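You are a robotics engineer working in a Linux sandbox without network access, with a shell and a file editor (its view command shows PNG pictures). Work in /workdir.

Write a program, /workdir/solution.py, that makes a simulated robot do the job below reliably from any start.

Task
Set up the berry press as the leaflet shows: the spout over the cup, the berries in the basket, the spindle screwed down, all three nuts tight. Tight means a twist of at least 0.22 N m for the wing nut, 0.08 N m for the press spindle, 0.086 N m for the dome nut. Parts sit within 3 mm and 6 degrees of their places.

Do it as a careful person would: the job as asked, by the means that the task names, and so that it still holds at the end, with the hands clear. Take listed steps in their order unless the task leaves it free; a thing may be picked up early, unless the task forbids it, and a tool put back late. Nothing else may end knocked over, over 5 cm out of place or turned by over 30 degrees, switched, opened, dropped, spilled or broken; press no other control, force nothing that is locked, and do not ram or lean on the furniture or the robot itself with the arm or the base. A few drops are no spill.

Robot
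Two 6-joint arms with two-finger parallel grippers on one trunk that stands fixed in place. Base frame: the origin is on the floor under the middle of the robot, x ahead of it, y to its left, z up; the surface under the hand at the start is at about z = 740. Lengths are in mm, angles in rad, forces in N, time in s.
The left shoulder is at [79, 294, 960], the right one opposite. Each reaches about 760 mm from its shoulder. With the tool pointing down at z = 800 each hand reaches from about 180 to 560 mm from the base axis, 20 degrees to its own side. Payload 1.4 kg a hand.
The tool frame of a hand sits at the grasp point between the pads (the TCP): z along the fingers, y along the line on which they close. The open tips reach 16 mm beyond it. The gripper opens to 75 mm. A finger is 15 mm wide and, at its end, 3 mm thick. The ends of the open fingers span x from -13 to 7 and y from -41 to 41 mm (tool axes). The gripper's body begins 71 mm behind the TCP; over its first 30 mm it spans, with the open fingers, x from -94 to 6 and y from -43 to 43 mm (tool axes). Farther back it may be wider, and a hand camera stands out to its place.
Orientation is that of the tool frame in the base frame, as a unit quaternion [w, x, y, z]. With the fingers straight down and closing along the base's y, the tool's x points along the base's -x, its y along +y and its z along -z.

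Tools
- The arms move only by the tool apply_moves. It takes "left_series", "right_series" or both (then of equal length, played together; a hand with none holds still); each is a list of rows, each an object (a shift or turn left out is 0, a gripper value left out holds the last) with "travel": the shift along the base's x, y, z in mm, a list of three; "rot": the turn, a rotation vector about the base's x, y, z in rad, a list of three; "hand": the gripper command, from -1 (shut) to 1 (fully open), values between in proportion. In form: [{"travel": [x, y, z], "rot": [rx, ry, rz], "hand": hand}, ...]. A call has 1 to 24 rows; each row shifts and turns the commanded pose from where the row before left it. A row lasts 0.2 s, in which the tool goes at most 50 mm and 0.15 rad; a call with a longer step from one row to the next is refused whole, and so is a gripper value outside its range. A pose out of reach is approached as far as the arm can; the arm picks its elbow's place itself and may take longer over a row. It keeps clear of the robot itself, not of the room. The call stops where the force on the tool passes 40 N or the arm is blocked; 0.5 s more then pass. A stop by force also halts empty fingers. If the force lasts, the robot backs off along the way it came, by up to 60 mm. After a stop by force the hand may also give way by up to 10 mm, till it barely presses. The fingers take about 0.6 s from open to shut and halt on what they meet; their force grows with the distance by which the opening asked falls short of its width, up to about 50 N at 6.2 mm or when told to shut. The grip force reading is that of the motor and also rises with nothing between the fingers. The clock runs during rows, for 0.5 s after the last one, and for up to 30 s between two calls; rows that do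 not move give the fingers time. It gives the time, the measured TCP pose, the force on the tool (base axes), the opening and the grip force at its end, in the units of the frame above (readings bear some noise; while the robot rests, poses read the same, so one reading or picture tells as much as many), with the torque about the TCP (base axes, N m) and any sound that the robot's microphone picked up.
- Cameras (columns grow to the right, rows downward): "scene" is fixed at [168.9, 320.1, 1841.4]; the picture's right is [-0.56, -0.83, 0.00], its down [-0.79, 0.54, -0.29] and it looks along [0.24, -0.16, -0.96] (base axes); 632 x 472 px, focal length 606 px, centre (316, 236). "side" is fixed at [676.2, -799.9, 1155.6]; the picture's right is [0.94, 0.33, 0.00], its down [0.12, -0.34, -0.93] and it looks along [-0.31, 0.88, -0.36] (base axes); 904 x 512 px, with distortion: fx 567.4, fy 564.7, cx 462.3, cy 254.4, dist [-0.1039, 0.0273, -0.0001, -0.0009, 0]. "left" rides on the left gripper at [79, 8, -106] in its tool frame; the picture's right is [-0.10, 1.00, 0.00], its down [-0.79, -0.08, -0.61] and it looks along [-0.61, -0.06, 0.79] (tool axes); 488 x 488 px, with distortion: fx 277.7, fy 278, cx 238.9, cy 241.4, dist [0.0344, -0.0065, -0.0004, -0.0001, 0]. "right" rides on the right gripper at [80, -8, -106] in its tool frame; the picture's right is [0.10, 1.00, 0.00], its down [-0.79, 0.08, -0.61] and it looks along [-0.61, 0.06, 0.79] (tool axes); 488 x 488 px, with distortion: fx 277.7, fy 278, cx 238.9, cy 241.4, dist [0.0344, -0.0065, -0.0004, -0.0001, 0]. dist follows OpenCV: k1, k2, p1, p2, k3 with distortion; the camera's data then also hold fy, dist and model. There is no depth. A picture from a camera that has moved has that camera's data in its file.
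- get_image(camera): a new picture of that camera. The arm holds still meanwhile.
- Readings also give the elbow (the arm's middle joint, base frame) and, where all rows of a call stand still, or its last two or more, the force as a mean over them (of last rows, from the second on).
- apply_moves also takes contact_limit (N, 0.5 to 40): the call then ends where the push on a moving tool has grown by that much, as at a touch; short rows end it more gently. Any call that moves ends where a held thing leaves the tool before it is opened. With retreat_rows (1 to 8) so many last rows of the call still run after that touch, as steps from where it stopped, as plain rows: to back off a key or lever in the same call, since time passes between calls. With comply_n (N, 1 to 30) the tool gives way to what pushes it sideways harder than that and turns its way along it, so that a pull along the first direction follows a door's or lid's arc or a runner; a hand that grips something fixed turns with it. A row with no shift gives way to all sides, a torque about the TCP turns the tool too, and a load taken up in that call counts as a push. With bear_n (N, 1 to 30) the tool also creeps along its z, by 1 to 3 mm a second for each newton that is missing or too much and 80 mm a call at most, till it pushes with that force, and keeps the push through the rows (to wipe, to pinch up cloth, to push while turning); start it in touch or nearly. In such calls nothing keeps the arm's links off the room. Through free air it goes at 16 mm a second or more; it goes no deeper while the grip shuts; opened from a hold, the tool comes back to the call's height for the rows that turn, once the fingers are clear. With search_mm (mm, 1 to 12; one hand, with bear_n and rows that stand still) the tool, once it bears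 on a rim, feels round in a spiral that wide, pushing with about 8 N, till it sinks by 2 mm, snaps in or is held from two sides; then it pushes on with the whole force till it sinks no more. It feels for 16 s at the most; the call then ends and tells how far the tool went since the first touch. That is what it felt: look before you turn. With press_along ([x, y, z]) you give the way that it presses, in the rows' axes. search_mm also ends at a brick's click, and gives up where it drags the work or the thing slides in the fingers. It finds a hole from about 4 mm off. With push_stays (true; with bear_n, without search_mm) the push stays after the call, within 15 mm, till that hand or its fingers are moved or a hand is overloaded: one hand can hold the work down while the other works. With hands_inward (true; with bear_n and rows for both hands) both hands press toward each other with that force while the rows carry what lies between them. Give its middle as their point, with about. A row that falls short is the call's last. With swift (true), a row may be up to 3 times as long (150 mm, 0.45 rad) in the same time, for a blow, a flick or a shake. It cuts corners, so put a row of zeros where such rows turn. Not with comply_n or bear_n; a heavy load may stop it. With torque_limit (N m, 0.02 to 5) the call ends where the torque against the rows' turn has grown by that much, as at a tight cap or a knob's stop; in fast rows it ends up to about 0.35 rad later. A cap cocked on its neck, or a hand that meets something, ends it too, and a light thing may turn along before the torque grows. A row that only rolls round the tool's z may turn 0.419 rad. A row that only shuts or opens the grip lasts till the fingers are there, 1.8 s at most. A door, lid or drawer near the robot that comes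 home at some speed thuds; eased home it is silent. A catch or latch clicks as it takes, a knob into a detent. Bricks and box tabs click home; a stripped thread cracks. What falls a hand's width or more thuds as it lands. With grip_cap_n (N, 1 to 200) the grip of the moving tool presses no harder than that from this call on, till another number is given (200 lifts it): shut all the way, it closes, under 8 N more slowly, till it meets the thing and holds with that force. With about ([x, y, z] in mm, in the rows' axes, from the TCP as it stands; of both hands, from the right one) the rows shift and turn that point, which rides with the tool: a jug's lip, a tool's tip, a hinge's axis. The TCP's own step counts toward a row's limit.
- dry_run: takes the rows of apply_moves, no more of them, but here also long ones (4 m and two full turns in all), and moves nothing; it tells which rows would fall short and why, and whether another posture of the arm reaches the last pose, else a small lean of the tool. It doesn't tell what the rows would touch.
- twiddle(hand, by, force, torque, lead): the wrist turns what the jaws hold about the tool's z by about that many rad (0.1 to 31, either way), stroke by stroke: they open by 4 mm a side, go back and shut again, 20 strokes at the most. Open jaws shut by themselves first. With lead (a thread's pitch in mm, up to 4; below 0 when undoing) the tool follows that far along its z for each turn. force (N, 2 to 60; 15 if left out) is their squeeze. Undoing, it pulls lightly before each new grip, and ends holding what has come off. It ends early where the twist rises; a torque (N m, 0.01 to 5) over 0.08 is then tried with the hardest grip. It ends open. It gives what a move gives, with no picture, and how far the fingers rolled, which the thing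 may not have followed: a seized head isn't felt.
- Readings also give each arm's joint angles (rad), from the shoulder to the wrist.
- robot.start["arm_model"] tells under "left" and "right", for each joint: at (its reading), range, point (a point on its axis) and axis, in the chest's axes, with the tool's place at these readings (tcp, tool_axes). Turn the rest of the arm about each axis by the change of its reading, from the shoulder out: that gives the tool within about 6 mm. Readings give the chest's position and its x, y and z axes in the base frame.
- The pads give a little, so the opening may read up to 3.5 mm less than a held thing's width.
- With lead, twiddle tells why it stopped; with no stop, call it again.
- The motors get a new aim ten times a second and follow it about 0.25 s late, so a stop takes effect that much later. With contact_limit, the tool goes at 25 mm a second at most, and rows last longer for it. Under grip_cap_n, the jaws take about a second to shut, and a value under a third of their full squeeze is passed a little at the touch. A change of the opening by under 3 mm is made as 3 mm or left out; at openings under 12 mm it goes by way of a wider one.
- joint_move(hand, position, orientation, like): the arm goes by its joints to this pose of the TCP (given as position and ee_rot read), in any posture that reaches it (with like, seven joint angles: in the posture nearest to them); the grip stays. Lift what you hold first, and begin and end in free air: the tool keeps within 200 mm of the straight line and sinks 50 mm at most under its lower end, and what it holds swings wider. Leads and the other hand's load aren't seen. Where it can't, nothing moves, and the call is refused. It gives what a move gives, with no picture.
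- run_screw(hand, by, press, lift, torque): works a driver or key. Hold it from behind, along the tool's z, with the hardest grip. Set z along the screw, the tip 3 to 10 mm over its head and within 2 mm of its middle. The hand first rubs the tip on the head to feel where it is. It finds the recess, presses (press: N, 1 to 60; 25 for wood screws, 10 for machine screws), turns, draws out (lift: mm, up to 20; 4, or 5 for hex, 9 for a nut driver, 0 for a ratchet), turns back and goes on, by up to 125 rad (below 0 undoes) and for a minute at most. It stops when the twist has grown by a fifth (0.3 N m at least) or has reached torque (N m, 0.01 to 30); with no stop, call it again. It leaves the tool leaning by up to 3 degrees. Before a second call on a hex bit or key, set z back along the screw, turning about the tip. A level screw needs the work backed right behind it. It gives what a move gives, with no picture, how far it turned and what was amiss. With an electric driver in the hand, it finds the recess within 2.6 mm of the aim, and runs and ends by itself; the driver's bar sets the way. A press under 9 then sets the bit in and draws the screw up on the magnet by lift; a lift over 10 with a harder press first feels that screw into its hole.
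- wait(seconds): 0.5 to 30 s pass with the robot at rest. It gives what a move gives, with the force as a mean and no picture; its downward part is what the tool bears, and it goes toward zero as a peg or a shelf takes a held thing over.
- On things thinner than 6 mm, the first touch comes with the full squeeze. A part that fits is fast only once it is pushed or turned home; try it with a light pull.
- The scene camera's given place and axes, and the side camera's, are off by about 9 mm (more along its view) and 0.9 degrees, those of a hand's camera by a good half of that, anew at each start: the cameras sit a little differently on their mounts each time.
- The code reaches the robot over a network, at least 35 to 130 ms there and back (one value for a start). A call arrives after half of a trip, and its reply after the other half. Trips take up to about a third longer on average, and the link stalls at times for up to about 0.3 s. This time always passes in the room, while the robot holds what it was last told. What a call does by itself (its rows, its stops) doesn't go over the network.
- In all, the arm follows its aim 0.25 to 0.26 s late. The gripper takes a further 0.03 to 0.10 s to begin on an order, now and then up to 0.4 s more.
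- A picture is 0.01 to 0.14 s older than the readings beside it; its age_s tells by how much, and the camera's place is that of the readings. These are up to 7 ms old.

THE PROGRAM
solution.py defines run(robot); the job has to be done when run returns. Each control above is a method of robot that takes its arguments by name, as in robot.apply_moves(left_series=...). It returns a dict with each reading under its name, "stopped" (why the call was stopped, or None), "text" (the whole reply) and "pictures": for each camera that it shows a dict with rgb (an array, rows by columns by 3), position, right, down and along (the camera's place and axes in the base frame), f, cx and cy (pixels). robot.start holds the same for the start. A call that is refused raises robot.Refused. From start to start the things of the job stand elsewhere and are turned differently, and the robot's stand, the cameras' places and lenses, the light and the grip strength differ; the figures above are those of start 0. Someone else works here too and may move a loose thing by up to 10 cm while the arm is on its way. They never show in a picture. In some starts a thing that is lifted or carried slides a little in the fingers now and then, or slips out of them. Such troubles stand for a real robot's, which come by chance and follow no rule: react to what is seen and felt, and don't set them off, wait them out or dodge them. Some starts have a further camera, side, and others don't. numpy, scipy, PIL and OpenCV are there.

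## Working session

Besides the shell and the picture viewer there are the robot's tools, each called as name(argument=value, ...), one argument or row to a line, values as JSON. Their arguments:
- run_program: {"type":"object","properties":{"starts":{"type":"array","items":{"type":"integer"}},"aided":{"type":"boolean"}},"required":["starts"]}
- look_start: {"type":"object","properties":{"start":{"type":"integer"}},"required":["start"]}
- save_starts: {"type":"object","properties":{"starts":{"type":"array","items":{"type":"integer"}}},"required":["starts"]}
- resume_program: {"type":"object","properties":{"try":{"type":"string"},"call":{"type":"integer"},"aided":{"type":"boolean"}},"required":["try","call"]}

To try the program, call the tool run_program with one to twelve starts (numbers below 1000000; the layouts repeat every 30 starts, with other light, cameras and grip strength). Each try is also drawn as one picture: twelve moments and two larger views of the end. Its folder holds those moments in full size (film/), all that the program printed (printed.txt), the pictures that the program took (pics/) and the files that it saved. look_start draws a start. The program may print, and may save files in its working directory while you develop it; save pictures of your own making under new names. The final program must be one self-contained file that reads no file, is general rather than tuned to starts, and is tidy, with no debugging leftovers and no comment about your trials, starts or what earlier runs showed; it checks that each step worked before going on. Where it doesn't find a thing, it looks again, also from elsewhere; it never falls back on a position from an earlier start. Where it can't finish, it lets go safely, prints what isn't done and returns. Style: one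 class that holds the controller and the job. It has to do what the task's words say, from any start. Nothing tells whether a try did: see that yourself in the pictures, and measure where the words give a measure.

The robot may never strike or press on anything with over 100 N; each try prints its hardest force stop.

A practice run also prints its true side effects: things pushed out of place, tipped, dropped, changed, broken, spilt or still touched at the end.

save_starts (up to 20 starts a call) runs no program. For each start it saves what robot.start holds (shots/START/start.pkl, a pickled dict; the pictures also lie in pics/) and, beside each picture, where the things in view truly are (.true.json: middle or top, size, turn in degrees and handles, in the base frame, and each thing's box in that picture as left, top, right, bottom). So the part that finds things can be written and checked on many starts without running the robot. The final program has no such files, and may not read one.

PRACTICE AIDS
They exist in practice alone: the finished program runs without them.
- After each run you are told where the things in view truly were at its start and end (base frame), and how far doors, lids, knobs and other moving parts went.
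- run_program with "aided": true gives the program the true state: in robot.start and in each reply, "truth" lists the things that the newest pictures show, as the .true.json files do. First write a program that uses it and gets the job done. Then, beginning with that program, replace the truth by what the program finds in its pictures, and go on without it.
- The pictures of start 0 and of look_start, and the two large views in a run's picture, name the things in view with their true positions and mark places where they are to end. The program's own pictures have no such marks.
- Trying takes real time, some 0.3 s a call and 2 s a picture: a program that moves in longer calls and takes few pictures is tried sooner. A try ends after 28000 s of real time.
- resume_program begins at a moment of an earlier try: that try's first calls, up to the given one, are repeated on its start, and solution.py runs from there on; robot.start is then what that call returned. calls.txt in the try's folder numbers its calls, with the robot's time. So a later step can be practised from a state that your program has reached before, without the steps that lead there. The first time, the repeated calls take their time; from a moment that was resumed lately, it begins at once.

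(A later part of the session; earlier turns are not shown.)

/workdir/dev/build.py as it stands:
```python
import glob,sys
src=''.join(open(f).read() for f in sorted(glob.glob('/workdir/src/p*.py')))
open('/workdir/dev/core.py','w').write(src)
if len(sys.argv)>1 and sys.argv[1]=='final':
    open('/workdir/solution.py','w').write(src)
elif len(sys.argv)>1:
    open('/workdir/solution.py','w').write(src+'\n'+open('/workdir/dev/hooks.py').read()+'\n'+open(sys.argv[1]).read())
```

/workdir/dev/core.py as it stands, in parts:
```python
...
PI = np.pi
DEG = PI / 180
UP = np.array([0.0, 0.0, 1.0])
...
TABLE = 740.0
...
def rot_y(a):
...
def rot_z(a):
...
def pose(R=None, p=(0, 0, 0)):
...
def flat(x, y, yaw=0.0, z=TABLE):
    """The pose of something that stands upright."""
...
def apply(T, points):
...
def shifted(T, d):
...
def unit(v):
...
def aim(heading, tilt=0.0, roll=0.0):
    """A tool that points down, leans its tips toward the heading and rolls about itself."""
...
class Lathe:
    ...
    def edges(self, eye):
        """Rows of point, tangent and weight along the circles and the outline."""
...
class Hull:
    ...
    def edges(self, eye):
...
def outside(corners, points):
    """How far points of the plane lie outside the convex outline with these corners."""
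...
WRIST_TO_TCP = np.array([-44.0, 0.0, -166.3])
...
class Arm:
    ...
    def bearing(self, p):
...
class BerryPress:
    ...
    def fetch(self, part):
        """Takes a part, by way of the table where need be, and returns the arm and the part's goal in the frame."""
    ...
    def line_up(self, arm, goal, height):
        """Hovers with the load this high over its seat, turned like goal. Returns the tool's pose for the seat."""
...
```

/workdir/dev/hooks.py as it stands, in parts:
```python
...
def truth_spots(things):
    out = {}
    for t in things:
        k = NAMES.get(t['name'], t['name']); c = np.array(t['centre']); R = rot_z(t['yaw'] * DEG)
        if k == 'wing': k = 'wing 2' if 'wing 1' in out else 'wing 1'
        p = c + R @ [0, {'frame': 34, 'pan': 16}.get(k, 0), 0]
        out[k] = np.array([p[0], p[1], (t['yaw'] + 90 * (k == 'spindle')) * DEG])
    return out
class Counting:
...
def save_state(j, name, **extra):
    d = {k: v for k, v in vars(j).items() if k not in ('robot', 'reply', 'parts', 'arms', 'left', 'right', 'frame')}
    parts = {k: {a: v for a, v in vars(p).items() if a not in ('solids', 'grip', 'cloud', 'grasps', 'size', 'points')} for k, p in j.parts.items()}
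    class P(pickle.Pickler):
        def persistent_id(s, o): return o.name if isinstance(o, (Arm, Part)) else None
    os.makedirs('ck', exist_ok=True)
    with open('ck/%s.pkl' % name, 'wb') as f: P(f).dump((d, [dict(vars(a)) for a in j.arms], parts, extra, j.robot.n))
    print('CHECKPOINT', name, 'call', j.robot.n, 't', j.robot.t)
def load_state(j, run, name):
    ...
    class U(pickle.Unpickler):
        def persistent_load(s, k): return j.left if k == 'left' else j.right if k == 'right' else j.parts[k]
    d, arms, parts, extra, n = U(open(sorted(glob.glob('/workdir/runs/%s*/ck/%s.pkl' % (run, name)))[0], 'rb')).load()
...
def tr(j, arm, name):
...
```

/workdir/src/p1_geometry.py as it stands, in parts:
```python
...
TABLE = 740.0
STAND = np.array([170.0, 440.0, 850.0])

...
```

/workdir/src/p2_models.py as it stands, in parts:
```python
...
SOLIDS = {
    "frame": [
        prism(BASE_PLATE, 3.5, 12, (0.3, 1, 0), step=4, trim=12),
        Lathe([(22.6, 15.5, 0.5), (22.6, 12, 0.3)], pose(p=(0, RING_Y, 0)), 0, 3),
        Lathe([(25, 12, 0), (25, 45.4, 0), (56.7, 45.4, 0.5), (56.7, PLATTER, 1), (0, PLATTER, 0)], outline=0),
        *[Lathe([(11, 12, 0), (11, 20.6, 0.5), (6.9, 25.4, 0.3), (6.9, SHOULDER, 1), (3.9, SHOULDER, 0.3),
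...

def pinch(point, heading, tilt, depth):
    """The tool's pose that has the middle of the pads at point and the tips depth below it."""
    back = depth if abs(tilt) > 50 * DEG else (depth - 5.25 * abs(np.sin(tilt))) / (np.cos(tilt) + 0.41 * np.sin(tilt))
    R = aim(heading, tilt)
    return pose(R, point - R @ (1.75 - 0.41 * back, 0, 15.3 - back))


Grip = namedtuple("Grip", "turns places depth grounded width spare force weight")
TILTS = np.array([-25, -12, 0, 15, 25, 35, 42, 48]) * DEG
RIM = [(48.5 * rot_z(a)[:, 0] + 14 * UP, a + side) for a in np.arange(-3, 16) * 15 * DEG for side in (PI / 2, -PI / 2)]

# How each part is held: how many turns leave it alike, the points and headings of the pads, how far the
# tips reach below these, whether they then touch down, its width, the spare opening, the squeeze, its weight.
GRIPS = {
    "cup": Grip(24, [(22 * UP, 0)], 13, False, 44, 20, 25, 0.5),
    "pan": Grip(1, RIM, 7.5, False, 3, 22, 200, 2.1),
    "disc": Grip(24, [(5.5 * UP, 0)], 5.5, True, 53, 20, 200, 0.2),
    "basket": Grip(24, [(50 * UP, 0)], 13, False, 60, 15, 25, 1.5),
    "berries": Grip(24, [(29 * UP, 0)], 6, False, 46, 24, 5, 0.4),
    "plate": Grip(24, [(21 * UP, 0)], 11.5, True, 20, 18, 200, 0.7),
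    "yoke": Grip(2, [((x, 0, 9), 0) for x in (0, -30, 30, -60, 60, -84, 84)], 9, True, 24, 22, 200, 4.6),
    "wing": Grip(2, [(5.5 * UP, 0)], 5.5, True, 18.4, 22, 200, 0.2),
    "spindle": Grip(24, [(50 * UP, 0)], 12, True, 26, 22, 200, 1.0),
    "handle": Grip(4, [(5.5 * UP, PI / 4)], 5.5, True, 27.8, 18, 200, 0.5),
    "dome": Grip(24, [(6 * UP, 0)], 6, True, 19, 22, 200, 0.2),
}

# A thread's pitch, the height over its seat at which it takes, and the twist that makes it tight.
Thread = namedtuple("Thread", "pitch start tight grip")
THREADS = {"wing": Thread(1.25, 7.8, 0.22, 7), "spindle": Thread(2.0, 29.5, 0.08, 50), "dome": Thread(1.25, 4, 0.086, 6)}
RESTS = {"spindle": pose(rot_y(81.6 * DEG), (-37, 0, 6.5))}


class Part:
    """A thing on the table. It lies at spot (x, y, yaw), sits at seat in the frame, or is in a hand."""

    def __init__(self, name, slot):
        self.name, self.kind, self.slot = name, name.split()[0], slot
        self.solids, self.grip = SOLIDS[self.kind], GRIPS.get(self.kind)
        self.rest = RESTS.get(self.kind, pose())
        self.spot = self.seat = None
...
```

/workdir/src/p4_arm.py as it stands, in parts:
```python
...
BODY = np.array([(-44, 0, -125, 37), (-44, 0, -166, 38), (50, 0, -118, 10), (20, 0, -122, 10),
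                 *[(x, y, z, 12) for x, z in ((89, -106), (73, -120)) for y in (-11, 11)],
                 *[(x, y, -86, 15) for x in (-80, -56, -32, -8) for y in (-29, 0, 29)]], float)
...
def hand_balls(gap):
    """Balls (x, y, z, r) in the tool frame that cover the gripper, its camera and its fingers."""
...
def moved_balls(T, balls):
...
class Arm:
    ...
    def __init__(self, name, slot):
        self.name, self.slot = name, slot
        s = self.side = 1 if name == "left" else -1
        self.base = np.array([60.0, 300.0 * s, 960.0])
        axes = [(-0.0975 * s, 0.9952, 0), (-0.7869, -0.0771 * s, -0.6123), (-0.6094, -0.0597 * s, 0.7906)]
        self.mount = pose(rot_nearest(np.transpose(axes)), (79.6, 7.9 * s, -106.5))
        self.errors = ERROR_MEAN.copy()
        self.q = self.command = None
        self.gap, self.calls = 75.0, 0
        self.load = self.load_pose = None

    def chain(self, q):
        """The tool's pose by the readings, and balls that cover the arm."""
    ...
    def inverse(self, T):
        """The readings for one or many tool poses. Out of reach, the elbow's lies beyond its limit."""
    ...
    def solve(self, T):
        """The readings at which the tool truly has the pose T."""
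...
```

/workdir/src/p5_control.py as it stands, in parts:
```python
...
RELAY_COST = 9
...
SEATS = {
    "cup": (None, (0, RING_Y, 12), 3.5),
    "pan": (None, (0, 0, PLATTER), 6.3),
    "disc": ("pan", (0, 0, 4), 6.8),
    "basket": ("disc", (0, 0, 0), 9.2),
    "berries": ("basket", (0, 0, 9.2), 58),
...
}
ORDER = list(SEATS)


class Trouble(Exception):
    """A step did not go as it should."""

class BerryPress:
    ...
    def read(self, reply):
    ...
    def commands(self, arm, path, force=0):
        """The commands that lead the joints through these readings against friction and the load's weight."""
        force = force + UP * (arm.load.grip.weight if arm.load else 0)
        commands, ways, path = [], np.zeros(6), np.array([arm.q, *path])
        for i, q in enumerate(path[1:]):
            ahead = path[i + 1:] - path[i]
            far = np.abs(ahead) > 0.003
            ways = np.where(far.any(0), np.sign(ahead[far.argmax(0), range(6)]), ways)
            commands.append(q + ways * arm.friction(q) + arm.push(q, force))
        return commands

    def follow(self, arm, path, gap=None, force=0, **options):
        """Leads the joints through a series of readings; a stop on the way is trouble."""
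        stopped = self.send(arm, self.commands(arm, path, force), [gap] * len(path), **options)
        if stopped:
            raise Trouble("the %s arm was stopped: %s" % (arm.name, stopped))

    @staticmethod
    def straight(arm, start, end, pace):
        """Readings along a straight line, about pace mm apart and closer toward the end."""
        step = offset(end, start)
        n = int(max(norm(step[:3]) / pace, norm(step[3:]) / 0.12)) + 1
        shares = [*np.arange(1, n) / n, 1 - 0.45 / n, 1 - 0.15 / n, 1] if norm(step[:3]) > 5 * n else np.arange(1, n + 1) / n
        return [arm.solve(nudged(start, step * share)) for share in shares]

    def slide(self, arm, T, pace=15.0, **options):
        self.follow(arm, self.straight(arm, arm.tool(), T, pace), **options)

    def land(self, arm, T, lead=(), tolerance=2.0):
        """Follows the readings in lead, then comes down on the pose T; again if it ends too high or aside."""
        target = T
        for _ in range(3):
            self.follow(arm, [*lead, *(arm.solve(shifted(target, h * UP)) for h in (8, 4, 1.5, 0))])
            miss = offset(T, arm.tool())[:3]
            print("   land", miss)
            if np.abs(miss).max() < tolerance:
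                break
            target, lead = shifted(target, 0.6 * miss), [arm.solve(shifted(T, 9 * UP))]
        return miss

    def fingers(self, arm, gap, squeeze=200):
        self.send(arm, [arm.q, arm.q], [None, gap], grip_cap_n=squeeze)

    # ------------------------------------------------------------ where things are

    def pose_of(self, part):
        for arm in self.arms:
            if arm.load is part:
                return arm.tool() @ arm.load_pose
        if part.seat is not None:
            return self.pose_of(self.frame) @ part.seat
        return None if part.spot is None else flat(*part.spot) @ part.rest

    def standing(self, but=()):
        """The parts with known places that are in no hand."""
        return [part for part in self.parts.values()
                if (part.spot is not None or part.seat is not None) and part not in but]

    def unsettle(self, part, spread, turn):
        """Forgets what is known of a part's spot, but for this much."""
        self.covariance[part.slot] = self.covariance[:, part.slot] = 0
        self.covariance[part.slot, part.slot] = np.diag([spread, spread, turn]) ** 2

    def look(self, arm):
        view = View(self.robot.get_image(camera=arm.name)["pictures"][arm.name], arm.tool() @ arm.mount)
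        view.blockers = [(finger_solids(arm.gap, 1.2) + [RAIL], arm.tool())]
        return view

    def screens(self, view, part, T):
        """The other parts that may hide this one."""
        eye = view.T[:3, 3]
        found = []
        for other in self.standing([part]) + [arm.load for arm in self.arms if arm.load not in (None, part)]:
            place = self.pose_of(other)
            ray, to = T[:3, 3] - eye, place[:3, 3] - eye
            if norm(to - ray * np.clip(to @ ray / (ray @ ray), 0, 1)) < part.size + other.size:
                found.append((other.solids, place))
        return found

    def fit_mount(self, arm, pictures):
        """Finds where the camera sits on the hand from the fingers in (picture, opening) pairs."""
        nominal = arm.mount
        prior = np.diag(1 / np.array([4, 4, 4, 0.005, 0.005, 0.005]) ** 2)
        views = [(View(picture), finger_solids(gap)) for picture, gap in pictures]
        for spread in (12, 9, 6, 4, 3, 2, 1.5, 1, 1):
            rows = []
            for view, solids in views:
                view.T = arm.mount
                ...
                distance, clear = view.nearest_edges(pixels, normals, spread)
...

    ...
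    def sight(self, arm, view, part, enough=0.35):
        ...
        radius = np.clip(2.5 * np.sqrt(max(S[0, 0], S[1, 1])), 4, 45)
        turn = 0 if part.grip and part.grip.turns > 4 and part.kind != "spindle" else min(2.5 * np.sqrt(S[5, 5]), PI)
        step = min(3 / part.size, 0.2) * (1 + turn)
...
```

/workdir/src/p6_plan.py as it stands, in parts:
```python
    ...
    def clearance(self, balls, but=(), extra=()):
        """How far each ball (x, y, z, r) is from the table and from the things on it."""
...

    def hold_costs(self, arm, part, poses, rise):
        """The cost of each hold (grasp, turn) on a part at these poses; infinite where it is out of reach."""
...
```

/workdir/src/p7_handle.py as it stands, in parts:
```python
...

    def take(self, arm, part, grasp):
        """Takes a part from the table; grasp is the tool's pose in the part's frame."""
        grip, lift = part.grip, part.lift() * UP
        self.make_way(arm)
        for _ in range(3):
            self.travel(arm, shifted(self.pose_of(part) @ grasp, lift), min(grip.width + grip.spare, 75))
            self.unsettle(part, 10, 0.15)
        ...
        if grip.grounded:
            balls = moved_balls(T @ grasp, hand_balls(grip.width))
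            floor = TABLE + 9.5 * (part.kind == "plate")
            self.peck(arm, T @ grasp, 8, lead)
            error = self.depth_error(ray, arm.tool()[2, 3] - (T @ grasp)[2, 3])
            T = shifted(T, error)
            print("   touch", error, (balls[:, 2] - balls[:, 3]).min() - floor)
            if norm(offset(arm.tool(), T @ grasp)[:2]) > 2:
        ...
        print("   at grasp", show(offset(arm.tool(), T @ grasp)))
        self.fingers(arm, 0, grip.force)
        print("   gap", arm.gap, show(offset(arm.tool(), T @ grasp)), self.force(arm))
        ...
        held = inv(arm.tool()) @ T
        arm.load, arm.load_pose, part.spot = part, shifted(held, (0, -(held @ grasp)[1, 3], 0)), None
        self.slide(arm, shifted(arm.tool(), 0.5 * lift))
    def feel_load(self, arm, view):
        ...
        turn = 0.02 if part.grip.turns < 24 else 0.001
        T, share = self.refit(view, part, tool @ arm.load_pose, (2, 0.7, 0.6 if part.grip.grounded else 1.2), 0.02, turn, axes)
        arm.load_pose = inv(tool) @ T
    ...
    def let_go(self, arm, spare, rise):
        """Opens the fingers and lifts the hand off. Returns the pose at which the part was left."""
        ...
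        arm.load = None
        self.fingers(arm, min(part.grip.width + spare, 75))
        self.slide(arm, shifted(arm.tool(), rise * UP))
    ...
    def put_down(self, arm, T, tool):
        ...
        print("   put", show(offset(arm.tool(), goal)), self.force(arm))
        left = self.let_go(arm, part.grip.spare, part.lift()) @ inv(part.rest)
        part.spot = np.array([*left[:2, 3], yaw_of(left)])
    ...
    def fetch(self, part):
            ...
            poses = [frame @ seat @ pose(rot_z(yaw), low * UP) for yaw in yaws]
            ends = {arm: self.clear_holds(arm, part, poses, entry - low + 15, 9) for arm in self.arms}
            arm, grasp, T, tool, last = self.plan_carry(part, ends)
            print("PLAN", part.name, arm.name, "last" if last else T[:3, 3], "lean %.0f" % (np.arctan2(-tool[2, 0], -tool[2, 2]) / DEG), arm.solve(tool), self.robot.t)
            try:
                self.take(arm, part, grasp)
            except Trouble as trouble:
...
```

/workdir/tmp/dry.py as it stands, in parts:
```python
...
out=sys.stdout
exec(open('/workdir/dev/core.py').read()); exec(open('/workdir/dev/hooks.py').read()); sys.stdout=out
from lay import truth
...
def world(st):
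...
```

```bash
cd /workdir
python3 - <<'EOF'
p='/workdir/src/p4_arm.py'; s=open(p).read()
s=s.replace("*[(x, y, z, 12) for x, z in ((89, -106), (73, -120)) for y in (-11, 11)],","*[(x, y, z, 10) for x, z in ((87, -114), (72, -119)) for y in (-12, 12)],")
s=s.replace("        self.load = self.load_pose = None\n","        self.load = self.load_pose = self.grip = None\n")
open(p,'w').write(s)

p='/workdir/src/p2_models.py'; s=open(p).read()
a=s.index('\ndef pinch('); 
s=s[:a]+'''def pinch(point, heading, tilt, depth):
    """The tool's pose that has the middle of the pads at point, and the tips depth below it."""
    R = aim(0, tilt)
    ahead, _, height = R @ np.transpose([(7.1, 0, -20), (7.1, 0, 15.3), (-3.5, 0, 14.4), (-11, 0, 7), (-11, 0, -20)])
    tip = height.argmin()
    level = height[tip] + depth
    middle = np.mean([np.interp(level, height[tip::way], ahead[tip::way]) for way in (1, -1)])
    return pose(rot_z(heading), point) @ pose(R, (-middle, 0, -level))


class Grip:
    """A way to pinch a part as it lies on the table.

    The pads go to one of the points, at one of the headings and tilts (in degrees), and the tips reach
    depth below it; grounded tips then rest on something. The hand comes in open by width + spare.
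    """

    def __init__(self, points, headings, depth, width, spare=22, squeeze=200, grounded=True,
                 tilts=(-25, -12, 0, 15, 25, 35, 42, 48, 52)):
        self.width, self.spare, self.squeeze, self.grounded = width, spare, squeeze, grounded
        self.height, self.open = points[0][2], min(width + spare, 75)
        self.pinches = np.array([pinch(point, np.arctan2(point[1], point[0]) * (width == 3) + heading * DEG, tilt * DEG, depth)
                                 for point in points for heading in headings for tilt in tilts])
        self.grasps = None


FAR = dict(grounded=False, tilts=(25, 40, 48, 53, 57, 60))
RIM = [48.5 * rot_z(a * DEG)[:, 0] + 14 * UP for a in range(-45, 226, 15)]
COLLAR = 12.5

# For each part: how many turns leave it alike, its weight, the grip that sets it in its place,
# and shallow or askew grips that only serve to bring it nearer.
HANDLING = {
    "cup": (24, 0.5, Grip([(0, 0, 22)], [0], 13, 44, 20, 25, False)),
    "pan": (1, 2.1, Grip(RIM, [-90, 90], 7.5, 3, grounded=False)),
    "disc": (24, 0.2, Grip([(0, 0, 5.5)], [0], 5.5, 53, 20)),
    "basket": (24, 1.5, Grip([(0, 0, 50)], [0], 13, 60, 15, 25, False)),
    "berries": (24, 0.4, Grip([(0, 0, 29)], [0], 6, 46, 24, 5, False)),
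    "plate": (24, 0.7, Grip([(0, 0, 21)], [0], 11.5, 20, 18), Grip([(0, 0, 27)], [0], 7, 20, **FAR)),
    "yoke": (2, 4.6, Grip([(x, 0, 9) for x in (0, -30, 30, -60, 60, -84, 84)], [0], 9, 24),
             Grip([(0, 0, 18.5)], range(45, 136, 9), 3, 24, 14, tilts=FAR["tilts"])),
    "wing": (2, 0.2, Grip([(0, 0, 5.5)], [0], 5.5, 18.4), Grip([(0, 0, 5.5)], [-36, -18, 18, 36], 5.5, 18.4, 26),
             Grip([(-16.5, 0, 16)], range(-30, 31, 10), 4, 4, **FAR)),
    "spindle": (24, 1.0, Grip([(COLLAR, 0, 12)], [0, 180], 12, 26, tilts=(-36, -25, -12, 0, 15, 30, 42, 48, 52)),
                Grip([(COLLAR, 0, 12)], [-22, 22, 158, 202], 12, 26, 28),
                Grip([(COLLAR - 1.3, 0, 23)], [*range(-120, -59, 10), *range(60, 121, 10)], 3, 12, **FAR)),
    "handle": (4, 0.5, Grip([(0, 0, 5.5)], [45], 5.5, 27.8, 18)),
    "dome": (24, 0.2, Grip([(0, 0, 6)], [0], 6, 19)),
}

# A thread's pitch, the height over its seat at which it takes, the twist that makes it tight,
# and the height on the part at which the fingers turn it.
Thread = namedtuple("Thread", "pitch start tight grip")
THREADS = {"wing": Thread(1.25, 7.8, 0.22, 7), "spindle": Thread(2.0, 29.5, 0.08, 50), "dome": Thread(1.25, 4, 0.086, 6)}
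RESTS = {"spindle": pose(rot_y(81.6 * DEG), (-37, 0, 6.5))}


class Part:
    """A thing on the table. It lies at spot (x, y, yaw), sits at seat in the frame, or is in a hand."""

    def __init__(self, name, slot):
        self.name, self.kind, self.slot = name, name.split()[0], slot
        self.solids, self.rest = SOLIDS[self.kind], RESTS.get(self.kind, pose())
        self.spot = self.seat = None
        self.points = np.vstack([solid.edges(np.array([900.0, 300, 0]))[:, :3] for solid in self.solids])
        self.cloud = self.points[::len(self.points) // 90 + 1]
        self.size = norm(self.points, axis=1).max()
        self.top = apply(self.rest, self.points)[:, 2].max()
        self.turns, self.weight, *self.grips = HANDLING.get(self.kind, (24 if name == "holder" else 1, 0))
        self.grip = self.grips[0] if self.grips else None
        self.yaws = 1 if self.kind in RESTS else self.turns
        for grip in self.grips:
            n = self.turns if grip is self.grip else self.yaws
            grip.grasps = np.array([pose(rot_z(2 * PI * k / n)) for k in range(n)]) @ (inv(self.rest) @ grip.pinches)[:, None]

    def footprint(self, T):
        """The corners of the outline that the part has from above at the pose T."""
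        return cv2.convexHull(apply(T, self.points)[:, :2].astype(np.float32))[:, 0].astype(float)

    def lift(self, grip):
        """How far above its hold the hand hovers on the table."""
        return max(45.0, self.top - grip.height + 35)
'''
open(p,'w').write(s)

p='/workdir/src/p6_plan.py'; s=open(p).read()
a=s.index('    def hold_costs(')
s=s[:a]+'''    @staticmethod
    def hold_costs(arm, grip, poses, rise):
        """The cost of each hold (grasp, turn) on a part at these poses; infinite where it is out of reach."""
        tools = np.asarray(poses)[..., None, None, :, :] @ grip.grasps
        slack = np.minimum(arm.slack(tools), arm.slack(shifted(tools, rise * UP)))
        lowest = (tools[..., 2, :3] @ BODY[:, :3].T + tools[..., 2, 3:] - BODY[:, 3]).min(-1)
        able = (slack > 0.03) & (np.abs(tools[..., 2, 1]) < 0.15) & (lowest > TABLE + 1.5)
        lean = np.arctan2(-tools[..., 2, 0], -tools[..., 2, 2])
        cost = ((lean - 8 * DEG) / (30 * DEG)) ** 2 + 0.15 / np.maximum(slack, 0.03) + 0.1 * arm.solve(tools)[..., 5] ** 2
        return np.where(able, cost, np.inf)

    def clear_hold(self, arm, part, T, grasps, costs, rise, gap):
        """The cheapest of the grasps that touches nothing else, as (cost, tool pose), or None."""
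        best = None
        for turn in np.argsort(costs):
            if not np.isfinite(costs[turn]) or best and costs[turn] > best[0]:
                break
            tool = T @ grasps[turn]
            balls = np.vstack([moved_balls(tool, hand_balls(gap)), arm.chain(arm.inverse(tool))[1]])
            balls = np.vstack([balls + (0, 0, z, 0) for z in np.linspace(0, rise, int(rise / 25) + 2)])
            high = balls[:, 2] - balls[:, 3] > tool[2, 3] - 4
            gaps = self.clearance(balls, [part])
            if gaps.min() > -1.5 and gaps[high].min() > 3:
                option = costs[turn] + 12 / min(gaps[high].min(), 24), tool
                best = option if best is None or option[0] < best[0] else best
        return best

    def clear_holds(self, arm, part, grip, poses, rise, gap):
        """For each grasp its least cost at any of the poses, and the (part's pose, tool's pose) of that."""
        costs = self.hold_costs(arm, grip, poses, rise)
        least, holds = np.full(len(grip.grasps), np.inf), {}
        for k, grasps in enumerate(grip.grasps):
            for i in np.argsort(costs[:, k].min(1)):
                if costs[i, k].min() < least[k]:
                    option = self.clear_hold(arm, part, poses[i], grasps, costs[i, k], rise, gap)
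                    if option and option[0] < least[k]:
                        least[k], holds[k] = option[0], (poses[i], option[1])
        return least, holds

    def free_spots(self, part, keep_out=()):
        """Poses at which a part may be put down on the table, and a cost for each."""
        grid = np.array([(x, y) for x in range(200, 640, 30) for y in range(-480, 481, 30)], float)
        taken = [other.footprint(self.pose_of(other)) for other in self.standing([part])] + list(keep_out)
        poses, costs = [], []
        for yaw in np.arange(0, 2 * PI / part.yaws - 1e-6, 30 * DEG):
            corners = part.footprint(pose(rot_z(yaw)) @ part.rest)
            ring = np.vstack([corners[::len(corners) // 12 + 1], np.linspace(corners[0], corners[len(corners) // 2], 7)])
            points = grid[:, None] + ring
            free = np.min([outside(outline, points).min(1) for outline in taken], 0)
            for i in np.flatnonzero((free > 18) & (outside(self.area, points).max(1) < -5)):
                poses.append(flat(*grid[i], yaw) @ part.rest)
                costs.append(60 / min(free[i], 70) + norm(grid[i] - part.spot[:2]) / 400)
        some = np.argsort(costs)[::len(costs) * part.grip.grasps[..., 0, 0].size // 150000 + 1]
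        return np.array(poses)[some], np.array(costs)[some]

    def plan_carry(self, part, ends, keep_out=()):
        """The first leg of the cheapest way to an end, by way of the table where need be.

        ends gives for each arm the cost and the hold of each grasp at the end of the way.
        """
        here = self.pose_of(part)

        def takes_with(grip):
            return {arm: self.clear_holds(arm, part, grip, [here], part.lift(grip), grip.open) for arm in self.arms}

        def spot_costs_with(grip):
            return np.array([self.hold_costs(arm, grip, spots, part.lift(grip)) for arm in self.arms])

        takes = takes_with(part.grip)
        legs = [Leg(takes[arm][0][k] + ends[arm][0][k], arm, part.grip, inv(here) @ takes[arm][1][k][1], *ends[arm][1][k], True)
                for arm in self.arms for k in takes[arm][1] if k in ends[arm][1]]
        if min([leg.cost for leg in legs], default=np.inf) > RELAY_COST:
            spots, spot_costs = self.free_spots(part, keep_out)
            costs = spot_costs_with(part.grip)
            onward = np.array([ends[arm][0] for arm in self.arms])[:, None]
            for _ in range(3):
                rest = (costs.min(3) + onward).min((0, 2)) + spot_costs + RELAY_COST
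                onward = np.minimum(onward, (costs.min(3) + rest[:, None]).min(1, keepdims=True))
            for grip in part.grips:
                if grip is not part.grip:
                    if any(leg.grip is part.grip for leg in legs):
                        break
                    takes, costs = takes_with(grip), spot_costs_with(grip)
                totals = np.array([takes[arm][0] for arm in self.arms])[:, None] + costs.min(3) + rest[:, None]
                for i, spot, k in zip(*np.unravel_index(np.argsort(totals, None)[:150], totals.shape)):
                    arm = self.arms[i]
                    option = np.isfinite(totals[i, spot, k]) and self.clear_hold(
                        arm, part, spots[spot], grip.grasps[k], costs[i, spot, k], part.lift(grip), grip.open)
                    if option:
                        legs.append(Leg(totals[i, spot, k], arm, grip, inv(here) @ takes[arm][1][k][1], spots[spot], option[1], False))
                        break
        if not legs:
            raise Trouble("no hand can carry the " + part.name)
        return min(legs, key=lambda leg: leg.cost)
'''
open(p,'w').write(s)

p='/workdir/src/p5_control.py'; s=open(p).read()
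s=s.replace("arm.load.grip.weight","arm.load.weight")
s=s.replace("turn = 0 if part.grip and part.grip.turns > 4 and part.kind != \"spindle\" else","turn = 0 if part.yaws > 4 else")
s=s.replace("ORDER = list(SEATS)\n","ORDER = list(SEATS)\n\n# A part's way in one hand: the tool's pose on it at the start, then the poses of part and tool at the end.\nLeg = namedtuple(\"Leg\", \"cost arm grip grasp place tool last\")\n")
open(p,'w').write(s)
p='/workdir/src/p7_handle.py'; s=open(p).read()
s=s.replace("part.grip.turns","part.turns")
s=s.replace('''    def take(self, arm, part, grasp):''','''    def take(self, arm, part, grip, grasp):''')
s=s.replace("grip, lift = part.grip, part.lift() * UP","lift = part.lift(grip) * UP")
s=s.replace("min(grip.width + grip.spare, 75)","grip.open").replace("grip.force","grip.squeeze")
s=s.replace("arm.load, arm.load_pose, part.spot = part, shifted(held, (0, -(held @ grasp)[1, 3], 0)), None","arm.load, arm.grip, part.spot = part, grip, None\n        arm.load_pose = shifted(held, (0, -(held @ grasp)[1, 3], 0))")
s=s.replace("0.6 if part.grip.grounded else 1.2","0.6 if arm.grip.grounded else 1.2")
s=s.replace("min(part.grip.width + spare, 75)","min(arm.grip.width + spare, 75)")
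s=s.replace("self.let_go(arm, part.grip.spare, part.lift())","self.let_go(arm, arm.grip.spare, part.lift(arm.grip))")
s=s.replace("self.clear_holds(arm, part, poses, entry - low + 15, 9)","self.clear_holds(arm, part, part.grip, poses, entry - low + 15, part.grip.width + 9)")
s=s.replace('''            arm, grasp, T, tool, last = self.plan_carry(part, ends)
''','''            _, arm, grip, grasp, T, tool, last = self.plan_carry(part, ends)
''')
s=s.replace("self.take(arm, part, grasp)","self.take(arm, part, grip, grasp)")
s=s.replace('''            balls = moved_balls(T @ grasp, hand_balls(grip.width))
            floor = TABLE + 9.5 * (part.kind == "plate")
''','').replace(", (balls[:, 2] - balls[:, 3]).min() - floor)",")")
open(p,'w').write(s)
p='/workdir/dev/hooks.py'; s=open(p).read()
s=s.replace("('solids', 'grip', 'cloud', 'grasps', 'size', 'points')","('solids', 'grip', 'grips', 'cloud', 'grasps', 'size', 'points')")
s=s.replace("return o.name if isinstance(o, (Arm, Part)) else None","return o.name if isinstance(o, (Arm, Part)) else [(p.name, p.grips.index(o)) for p in j.parts.values() if o in p.grips][0] if isinstance(o, Grip) else None")
s=s.replace("return j.left if k == 'left'","return j.parts[k[0]].grips[k[1]] if isinstance(k, tuple) else j.left if k == 'left'")
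open(p,'w').write(s)
EOF
python3 dev/build.py; cat > tmp/far.py <<'EOF'
exec(open('/workdir/tmp/dry.py').read())
for st in range(30):
    j=world(st); out=[]
    for n in ORDER:
        p=j.parts[n]
        if p.spot is None: out.append(n+' unseen'); continue
        res=[]
        for g in p.grips:
            r=[j.clear_holds(a,p,g,[j.pose_of(p)],p.lift(g),g.open) for a in j.arms]
            c=min(x[0].min() for x in r); res.append(c)
            if len(res)==1 and np.isfinite(c): break
        if len(res)>1 or not np.isfinite(res[0]): out.append('%s %s'%(n,np.round(res,1)))
    if out: print(st,out)
EOF
python3 tmp/far.py
```

```text
1 ['wing 1 [inf inf inf]']
3 ['spindle [inf inf 2.2]']
4 ['wing 2 [inf 1.1 1.5]']
5 ['disc [inf]', 'spindle [inf 2.3 3.9]']
7 ['spindle [inf inf 3.1]']
8 ['spindle [inf inf 2.8]']
9 ['plate [inf 3.5]']
11 ['yoke [inf 2.7]']
15 ['yoke [inf 3.5]']
18 ['spindle [inf inf 2.5]']
20 ['yoke [inf 2.6]', 'spindle [inf 4.4 1.8]']
21 ['wing 1 [inf 2.7 2.6]', 'spindle [inf inf 2.8]']
23 ['spindle [inf inf 2.6]']
24 ['yoke [inf 1.9]']
25 ['spindle [inf inf  3.]']
29 ['yoke [inf 1.9]', 'spindle [inf inf 3.3]']
```

```bash
cd /workdir && cat > tmp/far2.py <<'EOF'
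exec(open('/workdir/tmp/dry.py').read())
j=world(5); p=j.parts['disc']; print(p.spot, {k:v.spot for k,v in j.parts.items() if v.spot is not None and norm(v.spot[:2]-p.spot[:2])<200})
T=j.pose_of(p); g=p.grip
for a in j.arms:
    c=j.hold_costs(a,g,[T],45)[0]; rows=[]
    for k,t in zip(*np.nonzero(np.isfinite(c))):
        tool=T@g.grasps[k,t]
        balls = np.vstack([moved_balls(tool, hand_balls(g.open)), a.chain(a.inverse(tool))[1]])
        gaps=j.clearance(balls,[p]); rows.append((gaps.min().round(1),k,t,int(gaps.argmin()),balls[gaps.argmin()]))
    rows.sort(key=lambda r:-r[0]); print(a.name,len(rows)); [print(r) for r in rows[:3]]
j=world(1); p=j.parts['wing 1']; a=j.left; T=j.pose_of(p); g=p.grips[2]
tools=T@g.grasps; q=a.inverse(tools)
R=tools[...,:3,:3]*(-1,1,-1); w=tools[...,:3,3]-R@WRIST_TO_TCP-a.base
ahead=unit(w[0,0]*(1,1,0))
def excess(tool):
    for d in range(0,60):
        if a.slack(shifted(tool,-d*rot_z(a.bearing(tool[:3,3]))[:,0]))>0.03: return d
    return 99
ex=np.array([[excess(t) for t in row] for row in tools]).min(1).reshape(-1,6); print(ex)
print(((tools[..., 2, :3] @ BODY[:, :3].T + tools[..., 2, 3:] - BODY[:, 3]).min(-1)-740)[:6,0])
EOF
python3 tmp/far2.py
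```

```text
[209.    75.    -0.87] {'frame': array([383.26, 104.52,   0.38]), 'disc': array([209.  ,  75.  ,  -0.87]), 'spindle': array([208.  , -16.  ,   3.89])}
left 120
(np.float64(1.0), np.int64(8), np.int64(18), 20, array([232.7 ,  44.5 , 743.39,   2.4 ]))
(np.float64(-0.1), np.int64(2), np.int64(1), 20, array([226.94, 109.56, 742.3 ,   2.4 ]))
(np.float64(-0.1), np.int64(2), np.int64(3), 20, array([207.25, 113.9 , 742.3 ,   2.4 ]))
right 128
(np.float64(0.3), np.int64(8), np.int64(12), 49, array([183.34,  29.04, 836.14,  13.  ]))
(np.float64(-0.1), np.int64(2), np.int64(1), 20, array([226.94, 109.56, 742.3 ,   2.4 ]))
(np.float64(-0.1), np.int64(2), np.int64(3), 20, array([207.25, 113.9 , 742.3 ,   2.4 ]))
[[99 55 25  9  0  0]
 [99 58 28 12  0  0]
 [99 99 36 20  8  0]
 [99 99 48 33 22 14]
 [99 99 99 51 41 34]
 [99 99 99 99 99 99]
 [99 99 99 99 99 99]]
[85.42 49.69 29.14 16.    5.41 -2.55]
```

```bash
cd /workdir && cat > tmp/far2.py <<'EOF'
exec(open('/workdir/tmp/dry.py').read())
j=world(1); p=j.parts['wing 1']; a=j.left; T=j.pose_of(p); g=p.grips[2]
c=j.hold_costs(a,g,[T],45)[0]
for k,t in zip(*np.nonzero(np.isfinite(c))):
    tool=T@g.grasps[k,t]
    balls = np.vstack([moved_balls(tool, hand_balls(g.open)), a.chain(a.inverse(tool))[1]])
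    gaps=j.clearance(balls,[p]); print(c[k,t],gaps.min().round(1),k,t,int(gaps.argmin()),balls[gaps.argmin()])
print({k:v.spot for k,v in j.parts.items()})
free,hit=pickle.load(open('/workdir/tmp/body.pkl','rb'))
def box_d(b,x1,y1,z1):
    d=np.stack([b[...,0]-x1,np.abs(b[...,1])-y1,b[...,2]-z1],-1)
    return (norm(np.maximum(d,0),axis=-1)+np.minimum(d.max(-1),0)-b[...,3])
d=box_d(hit,160,425,845)
for i in np.argsort(-d.min(1))[:14]: print(d[i].min().round(1), d[i].argmin(), hit[i,d[i].argmin()])
print(BODY[:8])
EOF
python3 tmp/far2.py
```

```text
3.4770925295812654 -3.5 4 0 86 [490.73 328.3  953.27  42.  ]
4.7138825082505695 -9.9 10 0 86 [493.7  313.   948.15  42.  ]
{'frame': array([407.01, 356.19,  -0.59]), 'holder': array([534.  , 237.  ,  -0.79]), 'leaflet': array([430.  , 742.  ,  -0.79]), 'cup': array([431.  , 530.  ,   0.37]), 'pan': array([211.12, 460.04,  -3.07]), 'disc': array([  8.  , 528.  ,   1.06]), 'basket': array([193.  , 705.  ,   0.37]), 'berries': array([120.  , 571.  ,  -0.16]), 'plate': array([346. , 101. ,  -2.6]), 'yoke': array([684.  , 191.  ,  -0.56]), 'wing 1': array([787.  , 359.  ,   0.61]), 'wing 2': array([477.  ,  37.  ,  -1.95]), 'spindle': array([630.  , 503.  ,   3.56]), 'handle': array([599.  , 143.  ,  -0.86]), 'dome': array([616.  , -67.  ,  -2.79])}
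19.8 49 [191.22 -20.15 855.18  13.  ]
15.9 46 [188.44 262.44 850.05  13.  ]
11.5 4 [ 28.94 353.95 868.5   12.  ]
8.6 41 [169.04  -5.86 858.35   7.5 ]
7.6 50 [170.   342.88 780.53   2.4 ]
7.3 60 [112.93 435.44 849.25   4.  ]
6.7 68 [171.09 225.36 853.81   7.5 ]
5.3 4 [ 177.29 -136.38  786.22   12.  ]
2.7 20 [165.12 222.99 775.12   2.4 ]
2.7 50 [156.12 430.11 793.38   2.4 ]
2.7 60 [166.66 225.88 845.     4.  ]
2.5 17 [169.06 440.   838.66  15.  ]
2.2 5 [174.24 204.38 811.74  12.  ]
2.1 5 [174.12 400.67 829.03  12.  ]
[[ -44.    0. -125.   37.]
 [ -44.    0. -166.   38.]
 [  50.    0. -118.   10.]
 [  20.    0. -122.   10.]
 [  87.  -12. -114.   10.]
 [  87.   12. -114.   10.]
 [  72.  -12. -119.   10.]
 [  72.   12. -119.   10.]]
```

```bash
cd /workdir && sed -i 's/STAND = np.array(\[170.0, 440.0, 850.0\])/STAND = np.array([163.0, 432.0, 848.0])/' src/p1_geometry.py && cat > dev/t_b.py <<'EOF'
def run(robot):
    robot = Counting(robot); j = BerryPress(robot); e = load_state(j, '030_start3', 'wing 2_done')
    part = j.parts['spindle']; part.spot[2] += PI / 2
    arm, goal, entry = j.fetch(part); tool = j.line_up(arm, goal, entry + 11)
    save_state(j, 'spindle', goal=goal, entry=entry, tool=tool, arm=arm); tr(j, arm, 'spindle')
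EOF
python3 dev/build.py dev/t_b.py
```

```text
(no output)
```

resume_program(
  try="030_start3",
  call=366,
  aided=true,
)

```text
start 3: the program crashed; ended at 841 s after 40 calls; force stops 0; side effects: none; picture: runs/032_start3/film.png
truly, at the start (base frame, mm): berry press frame middle [349.0, 38.0, 830.0], turned -3.0 degrees; enamel juice cup middle [533.0, 85.0, 757.0], turned -149.0 degrees; spouted juice pan middle [486.0, 301.0, 750.0], turned -91.0 degrees; grooved drain disc middle [346.0, 197.0, 745.0], turned 151.0 degrees; perforated press basket middle [282.0, 436.0, 774.0], turned -135.0 degrees; muslin berry parcel middle [468.0, 419.0, 761.0], turned -73.0 degrees; pressing plate middle [450.0, -276.0, 756.0], turned 24.0 degrees; press yoke middle [547.0, -153.0, 750.0], turned 107.0 degrees; cross handle middle [637.0, 37.0, 745.0], turned 99.0 degrees; wing nut middle [590.0, -360.0, 750.0], turned 31.0 degrees; wing nut middle [252.0, -229.0, 750.0], turned -120.0 degrees; press spindle middle [680.0, -113.0, 751.0], turned 18.0 degrees; dome nut middle [378.0, -286.0, 750.0], turned 36.0 degrees; spindle holder middle [445.0, -110.0, 753.0], turned -90.0 degrees; leaflet middle [723.0, 338.0, 873.0], turned -89.0 degrees
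truly, at the end (base frame, mm): berry press frame middle [349.0, 38.0, 830.0], turned -3.0 degrees; enamel juice cup middle [345.0, -19.0, 769.0], turned 148.0 degrees; spouted juice pan middle [349.0, 57.0, 802.0], turned -3.0 degrees; perforated press basket middle [348.0, 73.0, 830.0], turned 176.0 degrees; pressing plate middle [348.0, 72.0, 864.0], turned 71.0 degrees; press yoke middle [351.0, 72.0, 902.0], turned -3.0 degrees; cross handle middle [637.0, 37.0, 745.0], turned 99.0 degrees; wing nut middle [271.0, 77.0, 918.0], turned 40.0 degrees; wing nut middle [430.0, 68.0, 918.0], turned -49.0 degrees; press spindle middle [680.0, -113.0, 751.0], turned 18.0 degrees; dome nut middle [378.0, -286.0, 750.0], turned 36.0 degrees
Traceback (most recent call last):
  File "solution.py", line 1463, in run
    arm, goal, entry = j.fetch(part); tool = j.line_up(arm, goal, entry + 11)
                       ~~~~~~~^^^^^^
  File "solution.py", line 1175, in fetch
    raise Trouble("the %s could not be brought to the frame" % part.name)
<run_path>.Trouble: the spindle could not be brought to the frame
```

```bash
cd /workdir && cat runs/032_start3/out.txt | cut -c1-200
```

```text
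PLAN spindle right [ 578.5  -212.04  746.5 ] lean 40 [ 0.2   0.74  1.77 -0.05  1.36 -0.18] 0
   see 0370 spindle share 0.21 chi 5.2 [ -9.3  -21.1   -1.65  -0.13   0.24  -2.96]
the spindle is not where it was
   MOVED spindle [ 680.   -113.      1.88]
PLAN spindle right [ 578.5  -122.04  746.5 ] lean 40 [ 0.39  0.82  1.62 -0.    1.48 -0.03] 767.3
   see 0378 spindle share 0.23 chi 4.1 [ -7.47 -18.11  -1.85  -0.15   0.26  -2.39]
the spindle is not where it was
   MOVED spindle [ 680.   -113.      1.88]
PLAN spindle right [ 578.5  -122.04  746.5 ] lean 40 [ 0.39  0.82  1.62 -0.    1.48 -0.03] 785.8
   see 0385 spindle share 0.23 chi 4.1 [ -8.41 -17.43  -1.96  -0.13   0.28  -2.02]
the spindle is not where it was
   MOVED spindle [ 680.   -113.      1.88]
PLAN spindle right [ 578.5  -122.04  746.5 ] lean 40 [ 0.39  0.82  1.62 -0.    1.48 -0.03] 804.4
   see 0393 spindle share 0.21 chi 3.6 [ -8.17 -17.88  -1.02  -0.07   0.16  -2.44]
the spindle is not where it was
   MOVED spindle [ 680.   -113.      1.88]
PLAN spindle right [ 578.5  -122.04  746.5 ] lean 40 [ 0.39  0.82  1.62 -0.    1.48 -0.03] 822.9
   see 0402 spindle share 0.23 chi 4.2 [ -8.18 -19.2   -1.46  -0.11   0.21  -3.91]
the spindle is not where it was
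   MOVED spindle [ 680.   -113.      1.88]
```

```bash
cd /workdir && python3 dev/ovs.py 032 370 crop=100,700,200,800 sc=1.2 cols=1
```

```text
(no output)
```

View /workdir/tmp/a.jpg

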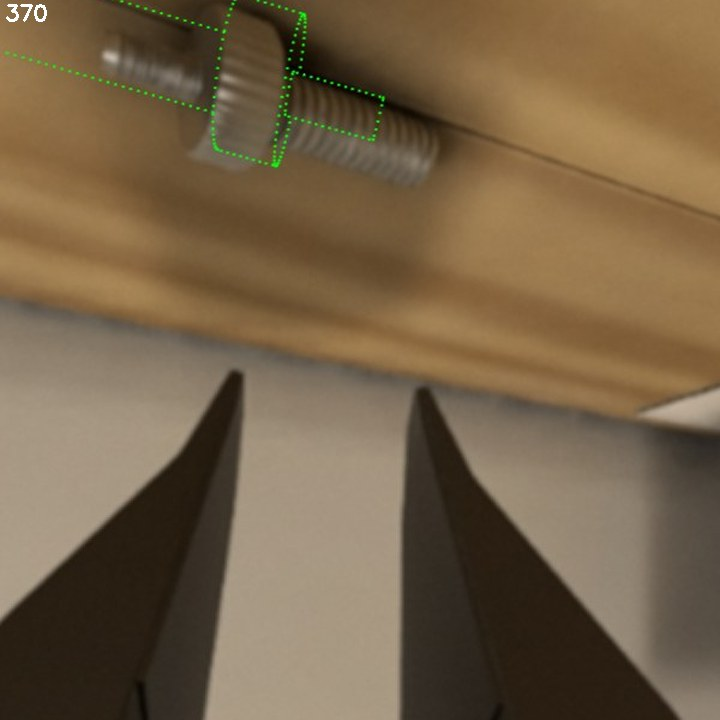

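```bash
cd /workdir && sed -i "s/(t\['yaw'\] + 90 \* (k == 'spindle'))/(t['yaw'] - 90 * (k == 'spindle'))/" dev/hooks.py && sed -i 's/part.spot\[2\] += PI \/ 2/part.spot[2] -= PI \/ 2/' dev/t_b.py && python3 dev/build.py dev/t_b.py
```

```text
(no output)
```

resume_program(
  try="030_start3",
  call=366,
  aided=true,
)

```text
start 3: the program ran to its end; ended at 790 s after 24 calls; force stops 0; side effects: bp spindle is still touched; picture: runs/033_start3/film.png
truly, at the start (base frame, mm): berry press frame middle [349.0, 38.0, 830.0], turned -3.0 degrees; enamel juice cup middle [533.0, 85.0, 757.0], turned -149.0 degrees; spouted juice pan middle [486.0, 301.0, 750.0], turned -91.0 degrees; grooved drain disc middle [346.0, 197.0, 745.0], turned 151.0 degrees; perforated press basket middle [282.0, 436.0, 774.0], turned -135.0 degrees; muslin berry parcel middle [468.0, 419.0, 761.0], turned -73.0 degrees; pressing plate middle [450.0, -276.0, 756.0], turned 24.0 degrees; press yoke middle [547.0, -153.0, 750.0], turned 107.0 degrees; cross handle middle [637.0, 37.0, 745.0], turned 99.0 degrees; wing nut middle [590.0, -360.0, 750.0], turned 31.0 degrees; wing nut middle [252.0, -229.0, 750.0], turned -120.0 degrees; press spindle middle [680.0, -113.0, 751.0], turned 18.0 degrees; dome nut middle [378.0, -286.0, 750.0], turned 36.0 degrees; spindle holder middle [445.0, -110.0, 753.0], turned -90.0 degrees; leaflet middle [723.0, 338.0, 873.0], turned -89.0 degrees
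truly, at the end (base frame, mm): berry press frame middle [349.0, 38.0, 830.0], turned -3.0 degrees; enamel juice cup middle [345.0, -19.0, 769.0], turned 148.0 degrees; spouted juice pan middle [349.0, 57.0, 802.0], turned -3.0 degrees; perforated press basket middle [348.0, 73.0, 830.0], turned 176.0 degrees; pressing plate middle [348.0, 72.0, 864.0], turned 71.0 degrees; press yoke middle [351.0, 72.0, 902.0], turned -3.0 degrees; cross handle middle [637.0, 37.0, 745.0], turned 99.0 degrees; wing nut middle [271.0, 77.0, 918.0], turned 40.0 degrees; wing nut middle [430.0, 68.0, 918.0], turned -49.0 degrees; press spindle middle [351.0, 73.0, 957.0], turned -140.0 degrees; dome nut middle [378.0, -286.0, 750.0], turned 36.0 degrees; spindle holder middle [445.0, -110.0, 753.0], turned -90.0 degrees
```

```bash
cd /workdir && cat runs/033_start3/out.txt | cut -c1-200; python3 dev/ovs.py 033 $(ls runs/033_start3/ov | sed 's/.jpg//' | head -6) crop=100,800,150,850 sc=0.65 cols=3
```

```text
PLAN spindle right [ 470.  -233.   746.5] lean 40 [ 0.05  0.47  2.3  -0.33  1.6   0.11] 0
   see 0370 spindle share 0.38 chi 9.2 [  8.97  -0.43  -1.88  -0.06   0.25 -24.09]
   see 0372 spindle share 0.53 chi 0.5 [ 3.39  3.07 -0.76 -0.    0.09 -3.54]
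   land [2.13 0.6  1.29]
   at grasp [-2.13 -0.6  -1.29 -0.36  0.49 -0.18]
   gap 11.0 [-0.23 -1.29  0.29 -0.27 -0.1  -0.25] [ 5.1  1.1 -0.1]
   see 0378 spindle share 0.23 chi 0.0 [0.91 0.5  0.82 0.05 0.02 0.  ]
   put [ 0.92  0.84 -0.88  0.11 -0.18  0.16] [-0.4 -0.4  3. ]
PLAN spindle right last lean 46 [ 0.88  0.24  1.79  0.31  1.48 -0.01] 774.8
   see 0383 spindle share 0.35 chi 0.3 [-1.22  3.9  -0.05  0.05  0.02  3.01]
   touch [-0.02 -0.25  0.99]
   at grasp [ 0.79  0.25  0.    0.11  0.35 -0.23]
   gap 24.5 [ 0.1  -0.15  0.81  0.29  0.38 -0.31] [ 4.1 -0.5  0.2]
   see 0389 frame share 0.58 chi 0.3 [ 0.81  0.98  0.73  0.14 -0.1   0.02]
   see 0389 yoke share 0.65 chi 0.0 [ 0.43 -0.33 -0.51  0.24  0.06 -0.09]
   see 0389 spindle share 0.36 chi 0.0 [ 0.66  0.34 -0.43  0.02  0.03  0.  ]
   line up [ 0.14  0.26  1.79  0.21 -0.24  0.12]
CHECKPOINT spindle call 389 t 789.5
      believed [348.89  71.2  922.59] lean 0.2 [([351.0, 73.0, 957.0], -140.0, 1, [920.0, 994.0])]
```

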